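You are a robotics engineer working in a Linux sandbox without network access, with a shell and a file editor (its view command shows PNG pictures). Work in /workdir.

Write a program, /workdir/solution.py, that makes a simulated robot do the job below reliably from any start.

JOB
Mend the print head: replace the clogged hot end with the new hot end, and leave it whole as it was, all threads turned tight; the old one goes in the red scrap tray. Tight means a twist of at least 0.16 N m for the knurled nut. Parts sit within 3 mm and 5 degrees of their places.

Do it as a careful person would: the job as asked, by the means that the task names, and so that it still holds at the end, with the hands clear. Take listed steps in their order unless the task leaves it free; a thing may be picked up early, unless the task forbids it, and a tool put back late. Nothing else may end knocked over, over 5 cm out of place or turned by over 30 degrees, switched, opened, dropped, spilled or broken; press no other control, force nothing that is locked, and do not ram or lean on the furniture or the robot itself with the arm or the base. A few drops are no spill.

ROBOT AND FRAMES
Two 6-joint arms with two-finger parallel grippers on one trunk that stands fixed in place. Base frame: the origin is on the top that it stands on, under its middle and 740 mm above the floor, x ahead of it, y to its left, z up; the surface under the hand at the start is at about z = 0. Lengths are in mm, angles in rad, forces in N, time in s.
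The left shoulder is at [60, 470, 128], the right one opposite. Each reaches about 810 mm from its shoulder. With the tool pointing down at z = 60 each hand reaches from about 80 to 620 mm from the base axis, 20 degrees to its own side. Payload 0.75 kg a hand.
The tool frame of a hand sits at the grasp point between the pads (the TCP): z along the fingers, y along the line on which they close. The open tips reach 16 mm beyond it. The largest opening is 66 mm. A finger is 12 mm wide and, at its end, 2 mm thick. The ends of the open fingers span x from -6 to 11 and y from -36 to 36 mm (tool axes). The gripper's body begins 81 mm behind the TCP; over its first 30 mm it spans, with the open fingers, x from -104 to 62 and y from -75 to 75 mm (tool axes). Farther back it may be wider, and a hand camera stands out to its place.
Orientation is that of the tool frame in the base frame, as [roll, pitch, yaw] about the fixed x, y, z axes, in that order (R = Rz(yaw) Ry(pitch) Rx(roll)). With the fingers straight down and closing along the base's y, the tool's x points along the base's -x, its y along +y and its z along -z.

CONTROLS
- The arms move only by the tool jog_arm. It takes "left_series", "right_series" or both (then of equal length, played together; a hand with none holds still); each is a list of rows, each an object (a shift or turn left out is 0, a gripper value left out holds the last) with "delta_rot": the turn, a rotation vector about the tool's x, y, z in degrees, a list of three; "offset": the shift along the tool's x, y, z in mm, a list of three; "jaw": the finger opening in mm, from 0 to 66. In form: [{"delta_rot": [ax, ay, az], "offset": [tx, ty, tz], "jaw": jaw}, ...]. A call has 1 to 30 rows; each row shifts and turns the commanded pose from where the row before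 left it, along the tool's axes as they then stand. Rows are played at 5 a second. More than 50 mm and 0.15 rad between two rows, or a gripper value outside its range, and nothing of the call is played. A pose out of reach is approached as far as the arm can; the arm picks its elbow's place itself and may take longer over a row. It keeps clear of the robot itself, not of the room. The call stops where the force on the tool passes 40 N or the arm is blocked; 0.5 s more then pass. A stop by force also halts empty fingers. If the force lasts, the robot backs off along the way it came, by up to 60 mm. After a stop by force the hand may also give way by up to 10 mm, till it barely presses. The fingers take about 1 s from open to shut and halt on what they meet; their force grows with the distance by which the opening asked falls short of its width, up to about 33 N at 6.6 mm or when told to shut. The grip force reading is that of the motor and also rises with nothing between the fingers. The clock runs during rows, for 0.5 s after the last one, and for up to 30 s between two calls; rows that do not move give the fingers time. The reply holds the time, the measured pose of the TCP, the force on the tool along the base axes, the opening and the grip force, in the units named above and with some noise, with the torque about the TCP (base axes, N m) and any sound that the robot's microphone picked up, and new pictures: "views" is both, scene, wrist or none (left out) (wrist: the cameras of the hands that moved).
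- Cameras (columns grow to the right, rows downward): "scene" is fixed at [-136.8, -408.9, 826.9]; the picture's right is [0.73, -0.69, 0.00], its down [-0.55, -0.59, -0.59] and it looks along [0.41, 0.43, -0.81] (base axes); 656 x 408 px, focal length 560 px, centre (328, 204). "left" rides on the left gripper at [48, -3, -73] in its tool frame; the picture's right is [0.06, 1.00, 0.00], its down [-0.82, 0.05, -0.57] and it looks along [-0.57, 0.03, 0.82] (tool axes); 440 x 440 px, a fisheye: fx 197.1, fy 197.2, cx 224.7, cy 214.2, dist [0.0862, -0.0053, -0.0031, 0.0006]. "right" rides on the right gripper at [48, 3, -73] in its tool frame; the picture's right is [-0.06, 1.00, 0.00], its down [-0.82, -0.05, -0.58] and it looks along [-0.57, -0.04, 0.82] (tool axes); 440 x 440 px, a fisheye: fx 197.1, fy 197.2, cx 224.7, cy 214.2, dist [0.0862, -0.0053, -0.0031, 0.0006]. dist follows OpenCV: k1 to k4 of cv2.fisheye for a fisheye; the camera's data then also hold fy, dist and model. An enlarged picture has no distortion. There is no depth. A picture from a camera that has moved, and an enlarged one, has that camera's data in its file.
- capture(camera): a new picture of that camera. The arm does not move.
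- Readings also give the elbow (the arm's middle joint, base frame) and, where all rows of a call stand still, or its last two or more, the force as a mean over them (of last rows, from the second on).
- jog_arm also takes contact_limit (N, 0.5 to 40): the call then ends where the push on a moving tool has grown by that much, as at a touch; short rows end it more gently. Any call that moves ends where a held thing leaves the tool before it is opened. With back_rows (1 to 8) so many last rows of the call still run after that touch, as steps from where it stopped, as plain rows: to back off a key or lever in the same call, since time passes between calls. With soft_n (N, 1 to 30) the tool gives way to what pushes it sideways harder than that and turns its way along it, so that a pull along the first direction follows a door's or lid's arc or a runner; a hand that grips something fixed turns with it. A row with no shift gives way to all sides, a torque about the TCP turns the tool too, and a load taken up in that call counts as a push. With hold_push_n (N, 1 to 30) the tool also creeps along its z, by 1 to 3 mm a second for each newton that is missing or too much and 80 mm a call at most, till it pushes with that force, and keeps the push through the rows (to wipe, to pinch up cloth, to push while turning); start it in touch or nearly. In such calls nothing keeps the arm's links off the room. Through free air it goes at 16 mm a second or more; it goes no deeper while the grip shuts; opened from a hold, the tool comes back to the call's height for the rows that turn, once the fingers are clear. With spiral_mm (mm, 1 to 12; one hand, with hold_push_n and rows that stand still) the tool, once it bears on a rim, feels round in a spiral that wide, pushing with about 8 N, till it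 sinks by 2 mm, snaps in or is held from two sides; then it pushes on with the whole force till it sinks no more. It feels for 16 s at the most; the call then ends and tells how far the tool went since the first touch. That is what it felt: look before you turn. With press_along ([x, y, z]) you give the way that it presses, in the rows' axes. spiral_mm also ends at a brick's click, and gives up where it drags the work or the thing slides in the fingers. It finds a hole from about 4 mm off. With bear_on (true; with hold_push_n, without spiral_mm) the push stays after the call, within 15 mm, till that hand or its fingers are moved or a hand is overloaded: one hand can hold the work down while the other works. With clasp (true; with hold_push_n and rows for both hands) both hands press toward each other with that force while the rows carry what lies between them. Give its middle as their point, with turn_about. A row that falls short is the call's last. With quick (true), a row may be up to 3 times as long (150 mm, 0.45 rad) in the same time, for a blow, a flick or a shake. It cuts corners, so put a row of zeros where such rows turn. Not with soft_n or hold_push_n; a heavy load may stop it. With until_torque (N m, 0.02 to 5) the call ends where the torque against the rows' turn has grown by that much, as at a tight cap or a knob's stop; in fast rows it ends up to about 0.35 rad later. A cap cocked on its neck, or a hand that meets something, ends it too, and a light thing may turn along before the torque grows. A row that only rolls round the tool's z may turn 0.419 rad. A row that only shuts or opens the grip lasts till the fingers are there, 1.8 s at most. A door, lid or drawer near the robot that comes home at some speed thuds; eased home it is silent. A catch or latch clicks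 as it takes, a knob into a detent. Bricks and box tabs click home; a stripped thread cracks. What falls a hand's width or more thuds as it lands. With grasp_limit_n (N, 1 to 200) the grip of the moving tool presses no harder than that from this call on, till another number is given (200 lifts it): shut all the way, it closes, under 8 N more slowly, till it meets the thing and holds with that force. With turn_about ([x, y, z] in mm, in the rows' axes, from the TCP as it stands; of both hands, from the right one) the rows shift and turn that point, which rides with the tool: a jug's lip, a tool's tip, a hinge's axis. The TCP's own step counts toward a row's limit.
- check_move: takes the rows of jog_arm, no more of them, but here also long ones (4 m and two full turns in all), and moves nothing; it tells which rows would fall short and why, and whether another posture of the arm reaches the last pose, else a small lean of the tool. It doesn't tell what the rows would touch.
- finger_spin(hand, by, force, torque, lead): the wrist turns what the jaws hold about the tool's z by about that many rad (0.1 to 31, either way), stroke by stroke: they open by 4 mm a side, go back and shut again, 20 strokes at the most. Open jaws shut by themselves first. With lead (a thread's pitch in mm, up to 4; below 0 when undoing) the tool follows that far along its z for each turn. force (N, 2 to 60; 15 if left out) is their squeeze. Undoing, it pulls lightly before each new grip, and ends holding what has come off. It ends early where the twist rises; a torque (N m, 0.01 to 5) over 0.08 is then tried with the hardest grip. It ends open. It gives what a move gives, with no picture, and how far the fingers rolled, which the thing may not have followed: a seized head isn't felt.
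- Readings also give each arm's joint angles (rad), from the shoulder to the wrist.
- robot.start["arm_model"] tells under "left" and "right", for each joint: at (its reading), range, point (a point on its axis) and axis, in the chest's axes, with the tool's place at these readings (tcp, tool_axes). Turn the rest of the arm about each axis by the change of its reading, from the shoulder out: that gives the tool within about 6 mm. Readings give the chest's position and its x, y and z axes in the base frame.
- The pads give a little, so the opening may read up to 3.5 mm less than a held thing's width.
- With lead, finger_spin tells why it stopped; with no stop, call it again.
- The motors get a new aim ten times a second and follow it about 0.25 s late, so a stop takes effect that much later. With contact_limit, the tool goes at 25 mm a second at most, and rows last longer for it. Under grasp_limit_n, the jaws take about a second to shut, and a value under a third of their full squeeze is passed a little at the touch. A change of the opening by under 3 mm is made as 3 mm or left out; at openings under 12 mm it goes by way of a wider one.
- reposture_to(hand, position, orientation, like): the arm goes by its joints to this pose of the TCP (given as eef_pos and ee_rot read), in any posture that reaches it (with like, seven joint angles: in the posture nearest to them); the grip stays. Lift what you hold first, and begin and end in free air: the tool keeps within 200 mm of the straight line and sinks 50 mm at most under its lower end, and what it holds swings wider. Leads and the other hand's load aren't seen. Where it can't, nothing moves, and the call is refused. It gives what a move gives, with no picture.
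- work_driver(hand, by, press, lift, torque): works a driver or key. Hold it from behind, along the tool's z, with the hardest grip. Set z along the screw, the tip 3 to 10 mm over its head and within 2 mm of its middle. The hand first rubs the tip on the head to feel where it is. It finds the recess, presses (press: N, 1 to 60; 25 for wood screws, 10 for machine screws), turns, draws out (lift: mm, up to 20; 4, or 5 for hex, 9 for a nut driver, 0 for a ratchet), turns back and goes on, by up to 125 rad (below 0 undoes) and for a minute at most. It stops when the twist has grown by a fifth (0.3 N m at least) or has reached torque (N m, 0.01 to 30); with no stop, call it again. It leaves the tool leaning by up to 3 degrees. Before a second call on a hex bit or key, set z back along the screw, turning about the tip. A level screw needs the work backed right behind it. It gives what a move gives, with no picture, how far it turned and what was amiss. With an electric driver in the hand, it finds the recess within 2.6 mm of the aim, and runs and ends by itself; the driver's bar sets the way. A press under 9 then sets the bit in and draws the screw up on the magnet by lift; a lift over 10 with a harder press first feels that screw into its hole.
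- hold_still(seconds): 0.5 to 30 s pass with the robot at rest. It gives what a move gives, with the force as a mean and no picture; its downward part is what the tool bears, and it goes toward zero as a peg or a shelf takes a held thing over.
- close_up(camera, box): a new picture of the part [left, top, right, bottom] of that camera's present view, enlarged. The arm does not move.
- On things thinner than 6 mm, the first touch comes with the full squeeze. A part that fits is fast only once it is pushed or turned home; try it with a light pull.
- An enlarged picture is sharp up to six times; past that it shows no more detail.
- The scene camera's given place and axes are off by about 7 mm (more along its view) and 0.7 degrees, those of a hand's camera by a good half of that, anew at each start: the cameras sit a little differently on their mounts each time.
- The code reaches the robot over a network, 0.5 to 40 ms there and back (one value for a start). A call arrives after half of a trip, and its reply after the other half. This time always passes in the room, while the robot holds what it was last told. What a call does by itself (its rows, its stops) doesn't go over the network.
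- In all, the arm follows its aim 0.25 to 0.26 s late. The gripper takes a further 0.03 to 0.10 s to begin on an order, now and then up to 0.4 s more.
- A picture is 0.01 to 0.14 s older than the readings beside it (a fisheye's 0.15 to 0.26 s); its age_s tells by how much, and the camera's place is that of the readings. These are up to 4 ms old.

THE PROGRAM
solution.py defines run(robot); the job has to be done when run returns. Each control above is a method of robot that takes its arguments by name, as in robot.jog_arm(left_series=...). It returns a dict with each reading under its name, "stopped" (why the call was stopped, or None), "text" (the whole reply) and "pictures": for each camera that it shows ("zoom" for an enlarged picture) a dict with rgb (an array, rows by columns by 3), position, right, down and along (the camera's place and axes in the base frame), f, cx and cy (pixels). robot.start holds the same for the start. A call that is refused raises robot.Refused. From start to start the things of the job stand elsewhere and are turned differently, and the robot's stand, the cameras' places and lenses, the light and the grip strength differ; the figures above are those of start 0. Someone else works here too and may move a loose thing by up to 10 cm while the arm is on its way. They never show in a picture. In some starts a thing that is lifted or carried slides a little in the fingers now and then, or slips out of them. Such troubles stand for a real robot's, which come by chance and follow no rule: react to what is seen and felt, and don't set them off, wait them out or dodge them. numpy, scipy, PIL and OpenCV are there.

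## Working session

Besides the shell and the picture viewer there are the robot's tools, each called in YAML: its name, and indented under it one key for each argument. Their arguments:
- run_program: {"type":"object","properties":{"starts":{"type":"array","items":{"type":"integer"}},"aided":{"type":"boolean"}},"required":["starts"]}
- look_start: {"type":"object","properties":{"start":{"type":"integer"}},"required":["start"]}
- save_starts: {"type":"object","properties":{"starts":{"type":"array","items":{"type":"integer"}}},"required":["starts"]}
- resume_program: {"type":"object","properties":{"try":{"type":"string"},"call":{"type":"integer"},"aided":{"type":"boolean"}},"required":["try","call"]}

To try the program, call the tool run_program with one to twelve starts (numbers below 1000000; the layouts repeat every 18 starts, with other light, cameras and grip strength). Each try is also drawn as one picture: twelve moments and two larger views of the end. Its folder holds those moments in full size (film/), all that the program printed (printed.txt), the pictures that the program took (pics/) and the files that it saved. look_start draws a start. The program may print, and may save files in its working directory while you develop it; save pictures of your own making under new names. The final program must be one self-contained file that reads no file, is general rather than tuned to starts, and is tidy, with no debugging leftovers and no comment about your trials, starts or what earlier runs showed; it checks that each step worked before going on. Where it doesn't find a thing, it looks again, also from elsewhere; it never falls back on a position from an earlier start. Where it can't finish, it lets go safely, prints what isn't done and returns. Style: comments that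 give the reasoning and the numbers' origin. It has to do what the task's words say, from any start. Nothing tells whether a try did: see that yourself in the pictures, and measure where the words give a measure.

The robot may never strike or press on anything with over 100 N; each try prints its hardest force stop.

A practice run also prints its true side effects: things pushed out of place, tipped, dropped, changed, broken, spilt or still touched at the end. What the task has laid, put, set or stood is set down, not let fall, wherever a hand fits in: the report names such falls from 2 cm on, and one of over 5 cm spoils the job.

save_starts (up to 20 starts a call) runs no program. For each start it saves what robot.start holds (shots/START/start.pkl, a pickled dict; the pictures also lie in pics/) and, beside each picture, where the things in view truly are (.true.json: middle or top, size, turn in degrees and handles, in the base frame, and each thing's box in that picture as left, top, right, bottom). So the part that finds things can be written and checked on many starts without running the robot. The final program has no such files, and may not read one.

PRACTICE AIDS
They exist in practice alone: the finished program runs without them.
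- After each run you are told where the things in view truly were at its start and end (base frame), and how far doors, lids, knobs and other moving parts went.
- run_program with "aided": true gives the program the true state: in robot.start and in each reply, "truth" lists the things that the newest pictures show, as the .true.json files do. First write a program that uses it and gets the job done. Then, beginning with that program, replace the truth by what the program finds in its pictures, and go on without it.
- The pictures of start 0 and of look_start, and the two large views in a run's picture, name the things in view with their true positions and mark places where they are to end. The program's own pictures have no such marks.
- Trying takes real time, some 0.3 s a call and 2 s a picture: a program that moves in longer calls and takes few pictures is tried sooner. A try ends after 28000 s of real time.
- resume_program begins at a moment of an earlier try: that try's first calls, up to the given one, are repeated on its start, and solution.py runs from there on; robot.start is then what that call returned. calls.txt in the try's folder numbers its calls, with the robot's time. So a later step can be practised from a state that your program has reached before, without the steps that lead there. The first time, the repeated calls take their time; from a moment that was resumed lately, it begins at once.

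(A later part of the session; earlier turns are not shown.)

```bash
cd /workdir && wc -l src/*.py && cat src/a_geom.py src/b_models.py
```

```text
  131 src/a_geom.py
   98 src/b_models.py
  230 src/c_vision.py
   76 src/d_kin.py
  280 src/e_arm.py
  286 src/f_bench.py
  354 src/g_hands.py
  405 src/h_job.py
 1860 total
import functools
import itertools

import cv2
import numpy as np
from scipy import ndimage
from scipy.sparse.csgraph import dijkstra
from scipy.spatial.transform import Rotation

# ---------------------------------------------------------------------------
# Frames. A pose is a 4 x 4 matrix in millimetres; angles in code are degrees
# unless a name says otherwise.
# ---------------------------------------------------------------------------


def pose(rot=None, at=(0, 0, 0)):
    t = np.eye(4)
    if rot is not None:
        t[:3, :3] = rot
    t[:3, 3] = at
    return t


def shift(x=0.0, y=0.0, z=0.0):
    return pose(at=(x, y, z))


def turn(axis, degrees):
    return pose(Rotation.from_euler(axis, degrees, degrees=True).as_matrix())


def inv(t):
    return pose(t[:3, :3].T, -t[:3, :3].T @ t[:3, 3])


def apply(t, points):
    return np.asarray(points, float) @ t[:3, :3].T + t[:3, 3]


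def twist(six):
    """The pose for a shift (mm) followed by a rotation vector (rad)."""
    return pose(Rotation.from_rotvec(six[3:]).as_matrix(), six[:3])


def untwist(t):
    return np.r_[t[:3, 3], Rotation.from_matrix(t[:3, :3]).as_rotvec()]


def gap(a, b):
    """Shift and rotation vector, along the outer axes, that take pose a to b."""
    return np.r_[b[:3, 3] - a[:3, 3], Rotation.from_matrix(b[:3, :3] @ a[:3, :3].T).as_rotvec()]


def moved(t, six):
    """The inverse of gap: pose t shifted and turned along the outer axes."""
    return pose(Rotation.from_rotvec(six[3:]).as_matrix() @ t[:3, :3], t[:3, 3] + six[:3])


def unit(v):
    return v / np.linalg.norm(v, axis=-1, keepdims=True)


def heading(v):
    return np.degrees(np.arctan2(v[1], v[0]))


def wrap(degrees):
    return (degrees + 180.0) % 360.0 - 180.0


def angle_between(a, b):
    return np.degrees(np.arccos(np.clip(unit(a) @ unit(b), -1, 1)))


def spread(mm, degrees):
    """Standard deviations of a pose: three shifts and three turns."""
    return np.r_[np.broadcast_to(mm, 3), np.radians(np.broadcast_to(degrees, 3))]


class Solid:
    """A convex solid of one material, lofted between two like polygons."""

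    def __init__(self, stuff, foot, top, traced=True):
        self.stuff, self.traced = stuff, traced
        foot, top = np.array(foot, float), np.array(top, float)
        n = len(foot)
        self.corners = np.vstack([foot, top])
        self.middle = self.corners.mean(0)
        this, after = np.arange(n), (np.arange(n) + 1) % n
        cap = np.cross(foot[n // 3] - foot[0], foot[2 * n // 3 + (n == 4)] - foot[0])
        normals = unit(np.vstack([np.cross(foot[after] - foot, top - foot), cap, cap]))
        on_face = np.vstack([foot, foot[0], top[0]])
        self.normals = normals * np.sign(np.sum(normals * (on_face - self.middle), 1))[:, None]
        self.offsets = np.sum(self.normals * on_face, 1)
        # Each edge: its two corners and the two faces that meet in it.
        self.edges = np.vstack([np.c_[this, after, this, np.full(n, n)],
                                np.c_[this + n, after + n, this, np.full(n, n + 1)],
                                np.c_[after, after + n, this, after]])

    def depth(self, eye, rays):
        """How far along each ray the solid begins; infinite for a miss."""
        slope = rays @ self.normals.T
        with np.errstate(divide="ignore", invalid="ignore"):
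            reach = (self.offsets - self.normals @ eye) / slope
        enter = np.where(slope < 0, reach, -np.inf).max(1)
        leave = np.where(slope >= 0, reach, np.inf).min(1)
        return np.where((enter < leave) & (enter > 0), enter, np.inf)

    def outline(self, eye):
        """Corner pairs of the edges that bound the solid as seen from eye."""
        seen = self.normals @ eye > self.offsets
        return self.edges[seen[self.edges[:, 2]] != seen[self.edges[:, 3]], :2]


def block(stuff, xs, ys, zs, corner=0.0, traced=True):
    """A box whose upright edges are rounded with the radius corner."""
    plan = []
    for k, (x, y) in enumerate([(xs[1] - corner, ys[1] - corner), (xs[0] + corner, ys[1] - corner),
                                (xs[0] + corner, ys[0] + corner), (xs[1] - corner, ys[0] + corner)]):
        for a in np.radians(90 * k + np.linspace(0, 90, 4 if corner else 1)):
            plan.append((x + corner * np.cos(a), y + corner * np.sin(a)))
    return Solid(stuff, *[[(x, y, z) for x, y in plan] for z in zs], traced)


def rod(stuff, radius, zs, place=np.eye(4), traced=True):
    """A cylinder along the z of place; two radii make it a cone."""
    a = np.linspace(0, 2 * np.pi, 24, endpoint=False)
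    rings = [apply(place, np.c_[r * np.cos(a), r * np.sin(a), np.full(24, z)])
             for r, z in zip(np.broadcast_to(radius, 2), zs)]
    return Solid(stuff, *rings, traced)


# ---------------------------------------------------------------------------
# The parts, as measured on enlarged pictures from all sides. The print head's
# frame lies on the table under the hot end's axis, x toward the rail.
# ---------------------------------------------------------------------------

# Colours as they look beside a table of grey level 140.
COLOUR = dict(table=(140, 140, 140), wood=(165, 135, 95), label=(205, 205, 205), teal=(35, 95, 90),
              orange=(200, 90, 28), red=(160, 40, 40), blue=(45, 75, 140), brass=(190, 135, 50),
              metal=(185, 185, 185), shiny=(160, 160, 160),
              grey=(110, 110, 112), burnt=(60, 50, 42), black=(35, 35, 35), finger=(38, 38, 38))
# How far (mm) teeth and fins make an outline stray from its model's.
ROUGH = dict(orange=0.5)
PIXEL_MIDDLE = 0.5
FISHEYE_RADIUS = 228
ALONG_X = turn("y", 90)

FRAME = [block("wood", (-45, 62), (-65, 65), (0, 12), 6),
         block("label", (-41.5, -30.5), (-42, 42), (11, 12.2)),
         block("teal", (-22, 22), (-39, 39), (38, 76), 4),
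         block("black", (-30, -22), (-16.4, 16.4), (40.5, 74.5)),
         block("black", (34, 54), (20, 40), (12, 70)),
         block("black", (34, 54), (-40, -20), (12, 70)),
         block("metal", (28, 34), (-56, 56), (48, 62))]
DECK = 76.0
EXTRUDER = [block("black", (-19, 19), (-39, 39), (0, 18.5), 4),
            block("teal", (-19, 19), (-39, 39), (18.5, 33), 4),
            rod("black", 15.4, (19, 31.7), shift(z=17) @ ALONG_X),
            rod("metal", 15.4, (31.7, 35.2), shift(z=17) @ ALONG_X),
            rod("metal", 9.6, (-21, -19), shift(z=20.2) @ ALONG_X)]
NUT = [rod("orange", 12.1, (5, 15))]
# A hot end's frame lies under its flange, z toward the neck.
HOT_END = [rod("brass", (1, 3.7), (-59, -55.8)), rod("brass", 3.7, (-55.8, -52.6), traced=False),
           rod("blue", (5.3, 7.5), (-52.6, -50)), rod("blue", 7.5, (-50, -36.2)),
           rod("black", 7.1, (-36.2, -35.7), traced=False), rod("shiny", 2.2, (-36, -29.8), traced=False),
           rod("shiny", 11, (-29.8, 0)), rod("shiny", 14, (0, 3.2)), rod("shiny", 8, (3.2, 15.8)),
           rod("shiny", (8, 6.8), (15.8, 17))]
CLOGGED = [rod("black", (2, 7.5), (-60, -50)), rod("black", 7.5, (-50, -35.2)), rod("burnt", 11, (-29.6, 0)),
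           rod("shiny", 14, (0, 3.2)), rod("burnt", 8, (3.2, 16.5))]
TRAY = [block("red", (-65, 65), (-50, 50), (0, 32), 8)]
# Only to be kept clear of: the studs, the screwed-down stand beside the head, the
# leaflet (its width and its side view) and the robot's own trunk (in the base frame).
STUD, STUD_TOP, THREAD, PITCH = 28.0, 116.0, 5.0, 0.8
FRAME += [rod("shiny", 2.5, (DECK, STUD_TOP), shift(y=side * STUD), traced=False) for side in (1, -1)]
STAND = [block("grey", (-34, 22), (112, 168), (0, 6)), rod("grey", 15, (6, 33), shift(-6, 140))]
SHEET, LEAFLET = 420.0, [(0, 0), (193, 0), (193, 265), (134, 265)]
TRUNK = [rod("grey", 48, (0, 55)), rod("black", 31, (55, 84)), block("black", (-21, 21), (-21, 21), (84, 110)),
         rod("black", (17, 65), (0, 550), shift(z=95) @ turn("y", -17))]


def placed(solids, place):
    return [Solid(s.stuff, *np.split(apply(place, s.corners), 2), s.traced) for s in solids]


def fingers(opening, stuff="finger", back=-50.0):
    """The two wedges in the tool frame, from the tips to z = back."""
    wedges = []
    for side in (1, -1):
        rings = []
        for z in (16.0, back):
            t = (16 - z) / 30
            inner, outer = side * (opening / 2 + 3 * t), side * (opening / 2 + 1.6 + 13.9 * t)
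            rings.append([(-1.4 - 10.9 * t, inner, z), (8.6 + 5.8 * t, inner, z),
                          (8.6 + 5.8 * t, outer, z), (-1.4 - 10.9 * t, outer, z)])
        wedge = Solid(stuff, *rings)
        wedge.edges = wedge.edges[wedge.edges[:, 3] != 5]
        wedges.append(wedge)
    return wedges


# What else of the hand its own camera sees: the finger roots and the rail.
PALM = [block("finger", (-40, 14), (-90, 90), (-110, -50))]



def sprinkle(solids, spacing):
    """Points all over the faces of some solids, about spacing apart."""
    points = []
    for solid in solids:
        foot, top = np.split(solid.corners, 2)
        ring = np.linspace(0, len(foot), int(np.linalg.norm(np.roll(foot, 1, 0) - foot, axis=1).sum() / spacing) + 4)
        ring = np.r_[ring, np.arange(4)] if len(foot) == 4 else ring
        foot, top = [np.stack([np.interp(ring, np.arange(len(r)), c, period=len(r)) for c in r.T], 1) for r in (foot, top)]
        points += list(np.linspace(foot, top, int(np.linalg.norm(top - foot, axis=1).max() / spacing) + 2))
        for end in (foot, top):
            rings = int(np.linalg.norm(end - end.mean(0), axis=1).max() / spacing)
            points += list(np.linspace(end, end.mean(0, keepdims=True), rings + 2)[1:-1])
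    return np.vstack(points)


# The gripper's body as the robot's data give it, the camera, and the wrist.
HAND = sprinkle([block("finger", (-104, 62), (-75, 75), (-111, -81)), block("finger", (28, 62), (-22, 22), (-81, -66)),
                 block("finger", (-18, 18), (-62, 62), (-81, -50)), block("finger", (-40, 40), (-45, 45), (-230, -111))], 20)


@functools.lru_cache(None)
def hand_points(opening):
    return np.vstack([HAND, sprinkle(fingers(opening), 7)])
```

```bash
cd /workdir && cat src/c_vision.py src/d_kin.py
```

```text
# ---------------------------------------------------------------------------
# Seeing: a part's pose is found by laying its model's outline on the picture.
# ---------------------------------------------------------------------------


def tone(rgb):
    """Brightness, red-green and yellow-blue of colours, as logarithms: a step
    between two materials then stays the same under any exposure or cast. The
    12 grey levels that are added keep the grain of black things small."""
    r, g, b = np.moveaxis(np.log(np.asarray(rgb, np.float32) + 12), -1, 0)
    return np.stack([0.5 * (r + g + b) / 3, r - g, (r + g) / 2 - b], -1)


class View:
    """One picture, with the means to go between its pixels and camera rays."""

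    def __init__(self, picture):
        self.rgb = np.ascontiguousarray(picture["rgb"])
        self.size = np.array(self.rgb.shape[1::-1])
        self.focal = np.array([picture["f"], picture.get("fy", picture["f"])])
        self.centre = np.array([picture["cx"], picture["cy"]]) - PIXEL_MIDDLE
        self.dist = picture["dist"] if picture.get("model") == "fisheye" else None
        axes = np.array([picture["right"], picture["down"], picture["along"]], float).T
        self.told = pose(Rotation.from_matrix(axes).as_matrix(), picture["position"])
        self.smooth = cv2.GaussianBlur(self.rgb.astype(np.float32), (0, 0), 0.8)
        self.tones = tone(self.smooth)

    def bend(self, angle):
        return angle * np.polyval([*self.dist[::-1], 1.0], angle ** 2)

    def pixels(self, points):
        points = np.asarray(points, float)
        flat, deep = points[..., :2], points[..., 2:]
        if self.dist is None:
            return flat / np.maximum(deep, 1e-3) * self.focal + self.centre
        off = np.linalg.norm(flat, axis=-1, keepdims=True) + 1e-9
        return flat / off * self.bend(np.minimum(np.arctan2(off, deep), 1.6)) * self.focal + self.centre

    def rays(self, pixels):
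        flat = (np.asarray(pixels, float) - self.centre) / self.focal
        off = np.linalg.norm(flat, axis=-1, keepdims=True) + 1e-9
        if self.dist is None:
            angle = np.arctan(off)
        else:
            table = np.linspace(0, 1.6, 400)
            angle = np.interp(off, self.bend(table), table)
        return np.concatenate([flat / off * np.sin(angle), np.cos(angle)], -1)

    def holds(self, pixels, margin=0):
        inside = np.all((pixels >= margin) & (pixels <= self.size - 1 - margin), -1)
        if self.dist is not None:
            inside &= np.linalg.norm(pixels - self.centre, axis=-1) < FISHEYE_RADIUS - margin
        return inside

    def coloured(self, stuff):
        """The pixels of a material's hue, within 17 degrees and at least half
        as strong, after taking off the cast that the grey things show."""
        chroma = self.tones[..., 1:]
        grey = (np.linalg.norm(chroma, axis=2) < 0.35) & (self.smooth.min(2) > 45)
        chroma = chroma - (np.median(chroma[grey], 0) if grey.any() else 0)
        wanted = tone(COLOUR[stuff])[1:]
        part = chroma @ unit(wanted)
        return (part > 0.45 * np.linalg.norm(wanted)) & (part > 0.956 * np.linalg.norm(chroma, axis=2))

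    def on_level(self, camera, pixels, height):
        """Where the rays of pixels meet the level plane at a height."""
        rays = self.rays(pixels) @ camera[:3, :3].T
        return camera[:3, 3] + rays * (height - camera[2, 3]) / np.minimum(rays[..., 2:], -0.02)

    def patches(self, camera, stuff, height):
        """Each patch of a colour as its pixels' places on a level plane, and
        its area there (mm2)."""
        labels, _ = ndimage.label(ndimage.binary_opening(self.coloured(stuff), np.ones((2, 2))))
        found = []
        for number, window in enumerate(ndimage.find_objects(labels), 1):
            pixels = np.argwhere(labels[window] == number)[:, ::-1] + [window[1].start, window[0].start]
            cell = self.on_level(camera, pixels.mean(0) + np.array([[0, 0], [1, 0], [0, 1]]), height)
            area = len(pixels) * np.linalg.norm(np.cross(cell[1] - cell[0], cell[2] - cell[0]))
            found.append((self.on_level(camera, pixels, height), area))
        return found

    def read(self, image, pixels):
        flat = np.float32(pixels).reshape(-1, pixels.shape[-2], 2)
        values = cv2.remap(image, flat, None, cv2.INTER_LINEAR, borderMode=cv2.BORDER_REPLICATE)
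        return values.reshape(pixels.shape[:-1] + image.shape[2:])


def first_hit(bodies, rays):
    """Material and distance of what each camera ray meets first. A body is a
    list of solids with its pose in the camera; a ray that misses sees the table."""
    stuff = np.full(len(rays), "table", object)
    nearest = np.full(len(rays), np.inf)
    for solids, place in bodies:
        eye, local = inv(place)[:3, 3], rays @ place[:3, :3]
        for solid in solids:
            depth = solid.depth(eye, local)
            stuff[depth < nearest] = solid.stuff
            nearest = np.minimum(nearest, depth)
    return stuff, nearest


class Outline:
    """Points on the visible edges of a body, some five pixels apart, each with
    the step in tone that the two materials meeting there should make."""

    def __init__(self, view, solids, place, others):
        eye = inv(place)[:3, 3]
        points, along, middles, stuff, weight = [], [], [], [], []
        for solid in (s for s in solids if s.traced):
            ends = solid.corners[solid.outline(eye)]
            length = np.linalg.norm(np.diff(view.pixels(apply(place, ends)), axis=1)[:, 0], axis=1)
            for (a, b), steps in zip(ends, np.clip(length / 5, 1e-3, 60)):
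                count = max(1, round(steps))
                points.append(a + np.outer((np.arange(count) + 0.5) / count, b - a))
                along += [unit(b - a)] * count
                middles += [solid.middle] * count
                stuff += [solid.stuff] * count
                weight += [steps / count] * count
        points, stuff = np.vstack(points), np.array(stuff, object)
        seen = apply(place, points)
        pixels = view.pixels(seen)
        tangent = view.pixels(apply(place, points + 0.1 * np.array(along))) - pixels
        normals = unit(tangent[:, ::-1] * [1, -1] + 1e-12)
        inward = view.pixels(apply(place, 0.99 * points + 0.01 * np.array(middles))) - pixels
        normals *= -np.sign(np.sum(normals * inward, 1))[:, None]
        bodies = [(solids, place)] + list(others)
        inner, inner_depth = first_hit(bodies, view.rays(pixels - 2.0 * normals))
        outer, outer_depth = first_hit(bodies, view.rays(pixels + 2.5 * normals))
        distance = np.linalg.norm(seen, axis=1)
        step = tone([COLOUR[s] for s in inner]) - tone([COLOUR[s] for s in outer])
        # 6 mm: an edge is hidden by what lies that much nearer than itself.
        size = np.linalg.norm(step, axis=1)
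        # Polished metal may look lighter or darker than a grey that it borders.
        either = (stuff == "shiny") & (outer != "shiny") & (size < 0.3)
        keep = ((inner == stuff) & (outer != "finger") & view.holds(pixels, 5) & (seen[:, 2] > 10)
                & (np.minimum(inner_depth, outer_depth) > distance - 6) & (either | (size > 0.15)))
        self.points, self.normals, self.step = points[keep], normals[keep], step[keep]
        self.weight, self.either = np.array(weight)[keep], either[keep]
        self.slack = (np.array([ROUGH.get(s, 0) for s in stuff]) * view.focal[0] / distance)[keep]

    def likeness(self, view, pixels):
        """From 0 to 1: how well the picture shows each point's step at the
        pixels (points x candidates x 2). Shade and gloss change a step's size
        far more than its direction, so mostly the direction counts."""
        across = 2.0 * self.normals[:, None]
        step = view.read(view.tones, pixels - across) - view.read(view.tones, pixels + across)
        size, wanted = np.linalg.norm(step, axis=2), np.linalg.norm(self.step, axis=1)[:, None] + 1e-6
        part = np.maximum(np.einsum("nkc,nc->nk", step, self.step) / wanted, 0)
        like = np.tanh(part / (0.5 * wanted)) * (part / (size + 0.02)) ** 2
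        return np.where(self.either[:, None], 0.7 * np.tanh(size / 0.12), like) * view.holds(pixels, 3)

    def match(self, view, place, reach):
        """The pixel of each point's edge within reach pixels, and its likeness."""
        pixels = view.pixels(apply(place, self.points))
        steps = np.arange(-reach, reach + 0.1, 0.5)
        like = self.likeness(view, pixels[:, None] + steps[:, None] * self.normals[:, None])
        best = np.argmax(like * (1 - 0.3 * (steps / reach) ** 2), 1)
        rough = pixels + steps[best, None] * self.normals
        # The edge lies where the colour is half way between its two sides.
        fine = np.arange(-3.5, 3.6, 0.5)
        colours = view.read(view.smooth, rough[:, None] + fine[:, None] * self.normals[:, None])
        change = unit(colours[:, :3].mean(1) - colours[:, -3:].mean(1) + 1e-6)
        slope = np.maximum(np.einsum("nkc,nc->nk", colours[:, :-2] - colours[:, 2:], change), 0) ** 2 + 1e-9
        centre = slope @ fine[1:-1] / slope.sum(1)
        return rough + centre[:, None] * self.normals, like[np.arange(len(best)), best]


class Fit:
    """A body's pose in the camera, the share of its outline that the picture
    bears out, the count of such edge points, their mean likeness over the whole
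    outline, and what they tell (an inverse covariance, in the body's axes)."""

    def __init__(self, place, share=0.0, count=0, merit=0.0, known=np.zeros((6, 6))):
        self.place, self.share, self.count, self.merit, self.known = place, share, count, merit, known


def slide(view, solids, place, others, reach):
    """Moves a body across the line of sight to where its outline fits best."""
    outline = Outline(view, solids, place, others)
    if len(outline.points) < 8:
        return place
    pixels = view.pixels(apply(place, outline.points))
    span = np.arange(-reach, reach + 1, 3.0)
    shifts = np.stack(np.meshgrid(span, span), -1).reshape(-1, 2)
    score = outline.weight @ outline.likeness(view, pixels[:, None] + shifts)
    middle = apply(place, outline.points).mean(0)
    goal = view.rays(view.pixels(middle) + shifts[np.argmax(score)]) * np.linalg.norm(middle)
    return shift(*(goal - middle)) @ place


def fit(view, solids, guess, doubt, others=(), search=0, reaches=(12, 8, 5, 3, 3)):
    """Fits a body's pose in the camera, starting from a guess that is good to
    doubt (see spread; in the body's axes). others may hide or border it."""
    place = slide(view, solids, guess, others, search) if search else guess
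    result = Fit(guess)
    for reach in reaches:
        outline = Outline(view, solids, place, others)
        if len(outline.points) < 8:
            return Fit(guess)
        target, like = outline.match(view, place, reach + round(outline.slack.max()))
        trust = outline.weight * like * (like > 0.25) / (1 + outline.slack ** 2)

        def miss(t):
            return np.sum((view.pixels(apply(t, outline.points)) - target) * outline.normals, 1)

        # Blur and teeth may make all of the outline a little too wide or narrow.
        bias, priors = 0.0, np.r_[doubt, 0.3 + 0.6 * outline.slack.mean()] ** -2.0
        for _ in range(4):
            error = miss(place) + bias
            slopes = np.stack([(miss(place @ twist(1e-4 * e)) + bias - error) / 1e-4 for e in np.eye(6)] + [error * 0 + 1], 1)
            # Neighbouring points err alike, so each counts as good to 1 pixel only.
            weight = trust / (1 + (error / (0.25 * reach + 2 * outline.slack)) ** 2)
            known = slopes.T @ (weight[:, None] * slopes)
            strayed = np.r_[untwist(inv(guess) @ place), bias]
            step = -np.linalg.solve(known + np.diag(priors), slopes.T @ (weight * error) + strayed * priors)
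            place, bias = place @ twist(step[:6]), bias + step[6]
        known = known[:6, :6] - np.outer(known[6, :6], known[6, :6]) / (known[6, 6] + priors[6])
        good = (like > 0.25) & (np.abs(miss(place) + bias) < 1.5 + outline.slack)
        count, whole = outline.weight[good].sum(), outline.weight.sum()
        result = Fit(place, count / whole, count, outline.weight[good] @ like[good] / whole, known)
    return result


def merit(view, solids, place, others=()):
    """From 0 to 1: how well the picture shows a body at about this pose."""
    outline = Outline(view, solids, place, others)
    if len(outline.points) < 8:
        return 0.0
    return outline.weight @ outline.match(view, place, 4)[1] / outline.weight.sum()

# ---------------------------------------------------------------------------
# The arm's kinematics. Joints are counted waist, shoulder, elbow, forearm
# roll, wrist pitch, tool roll, in radians; the left arm reads its three
# turning joints with the opposite sign.
# ---------------------------------------------------------------------------

DOWN = turn("y", 180)
X, Y, Z = np.eye(3)


def hinge(axis, angle):
    i, j = (axis + 1) % 3, (axis + 2) % 3
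    t = np.eye(4)
    t[i, i] = t[j, j] = np.cos(angle)
    t[j, i] = np.sin(angle)
    t[i, j] = -t[j, i]
    return t


class Chain:
    """Six joints with a wrist whose three axes meet, sized from the arm model."""

    AXES = (2, 1, 1, 0, 1, 0)
    READ = [0, 1, 3, 4, 5, 6]

    def __init__(self, start, side):
        model = start["arm_model"][side]
        points = np.array(model["point"]) + start["chest position"]
        self.sign = np.array([-1, 1, 1, -1, 1, -1]) if side == "left" else np.ones(6)
        self.limits = np.array(model["range"])[self.READ]
        self.shoulder = points[1]
        upper = points[3] - points[1]
        self.upper, self.fore = np.linalg.norm(upper), np.linalg.norm(points[5] - points[3])
        self.hand = np.linalg.norm(np.array(model["tcp"]) - model["point"][5])
        self.lean = np.arccos(upper[2] / self.upper) * np.sign(upper[:2] @ (points[5] - points[1])[:2]) - model["at"][1]
        self.links = [shift(*self.shoulder), np.eye(4),
                      shift(self.upper * np.sin(self.lean), 0, self.upper * np.cos(self.lean)) @ turn("y", -90),
                      np.eye(4), shift(self.fore), np.eye(4), shift(self.hand) @ turn("y", 90)]

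    def frames(self, q):
        """The frame behind each joint, and last the tool's."""
        t, out = np.eye(4), []
        for link, axis, angle in zip(self.links, self.AXES, q):
            t = t @ link @ hinge(axis, angle)
            out.append(t)
        return out + [t @ self.links[6]]

    def tool(self, q):
        return self.frames(q)[6]

    def jacobian(self, q):
        frames = self.frames(q)
        axes = np.array([f[:3, a] for f, a in zip(frames, self.AXES)])
        levers = frames[6][:3, 3] - np.array([f[:3, 3] for f in frames[:6]])
        return np.hstack([np.cross(axes, levers), axes]).T

    def postures(self, tool, margin=0.0):
        """The joint angles, elbow up, that give this tool pose: none, one or two."""
        wrist = apply(tool, (0, 0, -self.hand)) - self.shoulder
        span = np.linalg.norm(wrist)
        if not 100 < span < self.upper + self.fore - 1 - 100 * margin:
            return []
        at_shoulder = np.arccos((self.upper ** 2 + span ** 2 - self.fore ** 2) / (2 * self.upper * span))
        at_wrist = np.arccos((self.fore ** 2 + span ** 2 - self.upper ** 2) / (2 * self.fore * span))
        slope = np.arccos(wrist[2] / span)
        shoulder = slope - at_shoulder - self.lean
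        arm = [np.arctan2(wrist[1], wrist[0]), shoulder, slope + at_wrist - shoulder]
        r = (inv(self.frames(arm + [0, 0, 0])[5]) @ tool @ turn("y", -90))[:3, :3]
        found = [np.array(arm + [np.arctan2(s * r[1, 0], -s * r[2, 0]), s * np.arccos(np.clip(r[0, 0], -1, 1)),
                                 np.arctan2(s * r[0, 1], s * r[0, 2])]) for s in (1, -1)]
        return [q for q in found if np.all((q > self.limits[:, 0] + margin) & (q < self.limits[:, 1] - margin))]

    def nearest(self, tool, near, margin=0.0):
        return min(self.postures(tool, margin), key=lambda q: np.abs(q - near).sum(), default=None)
```

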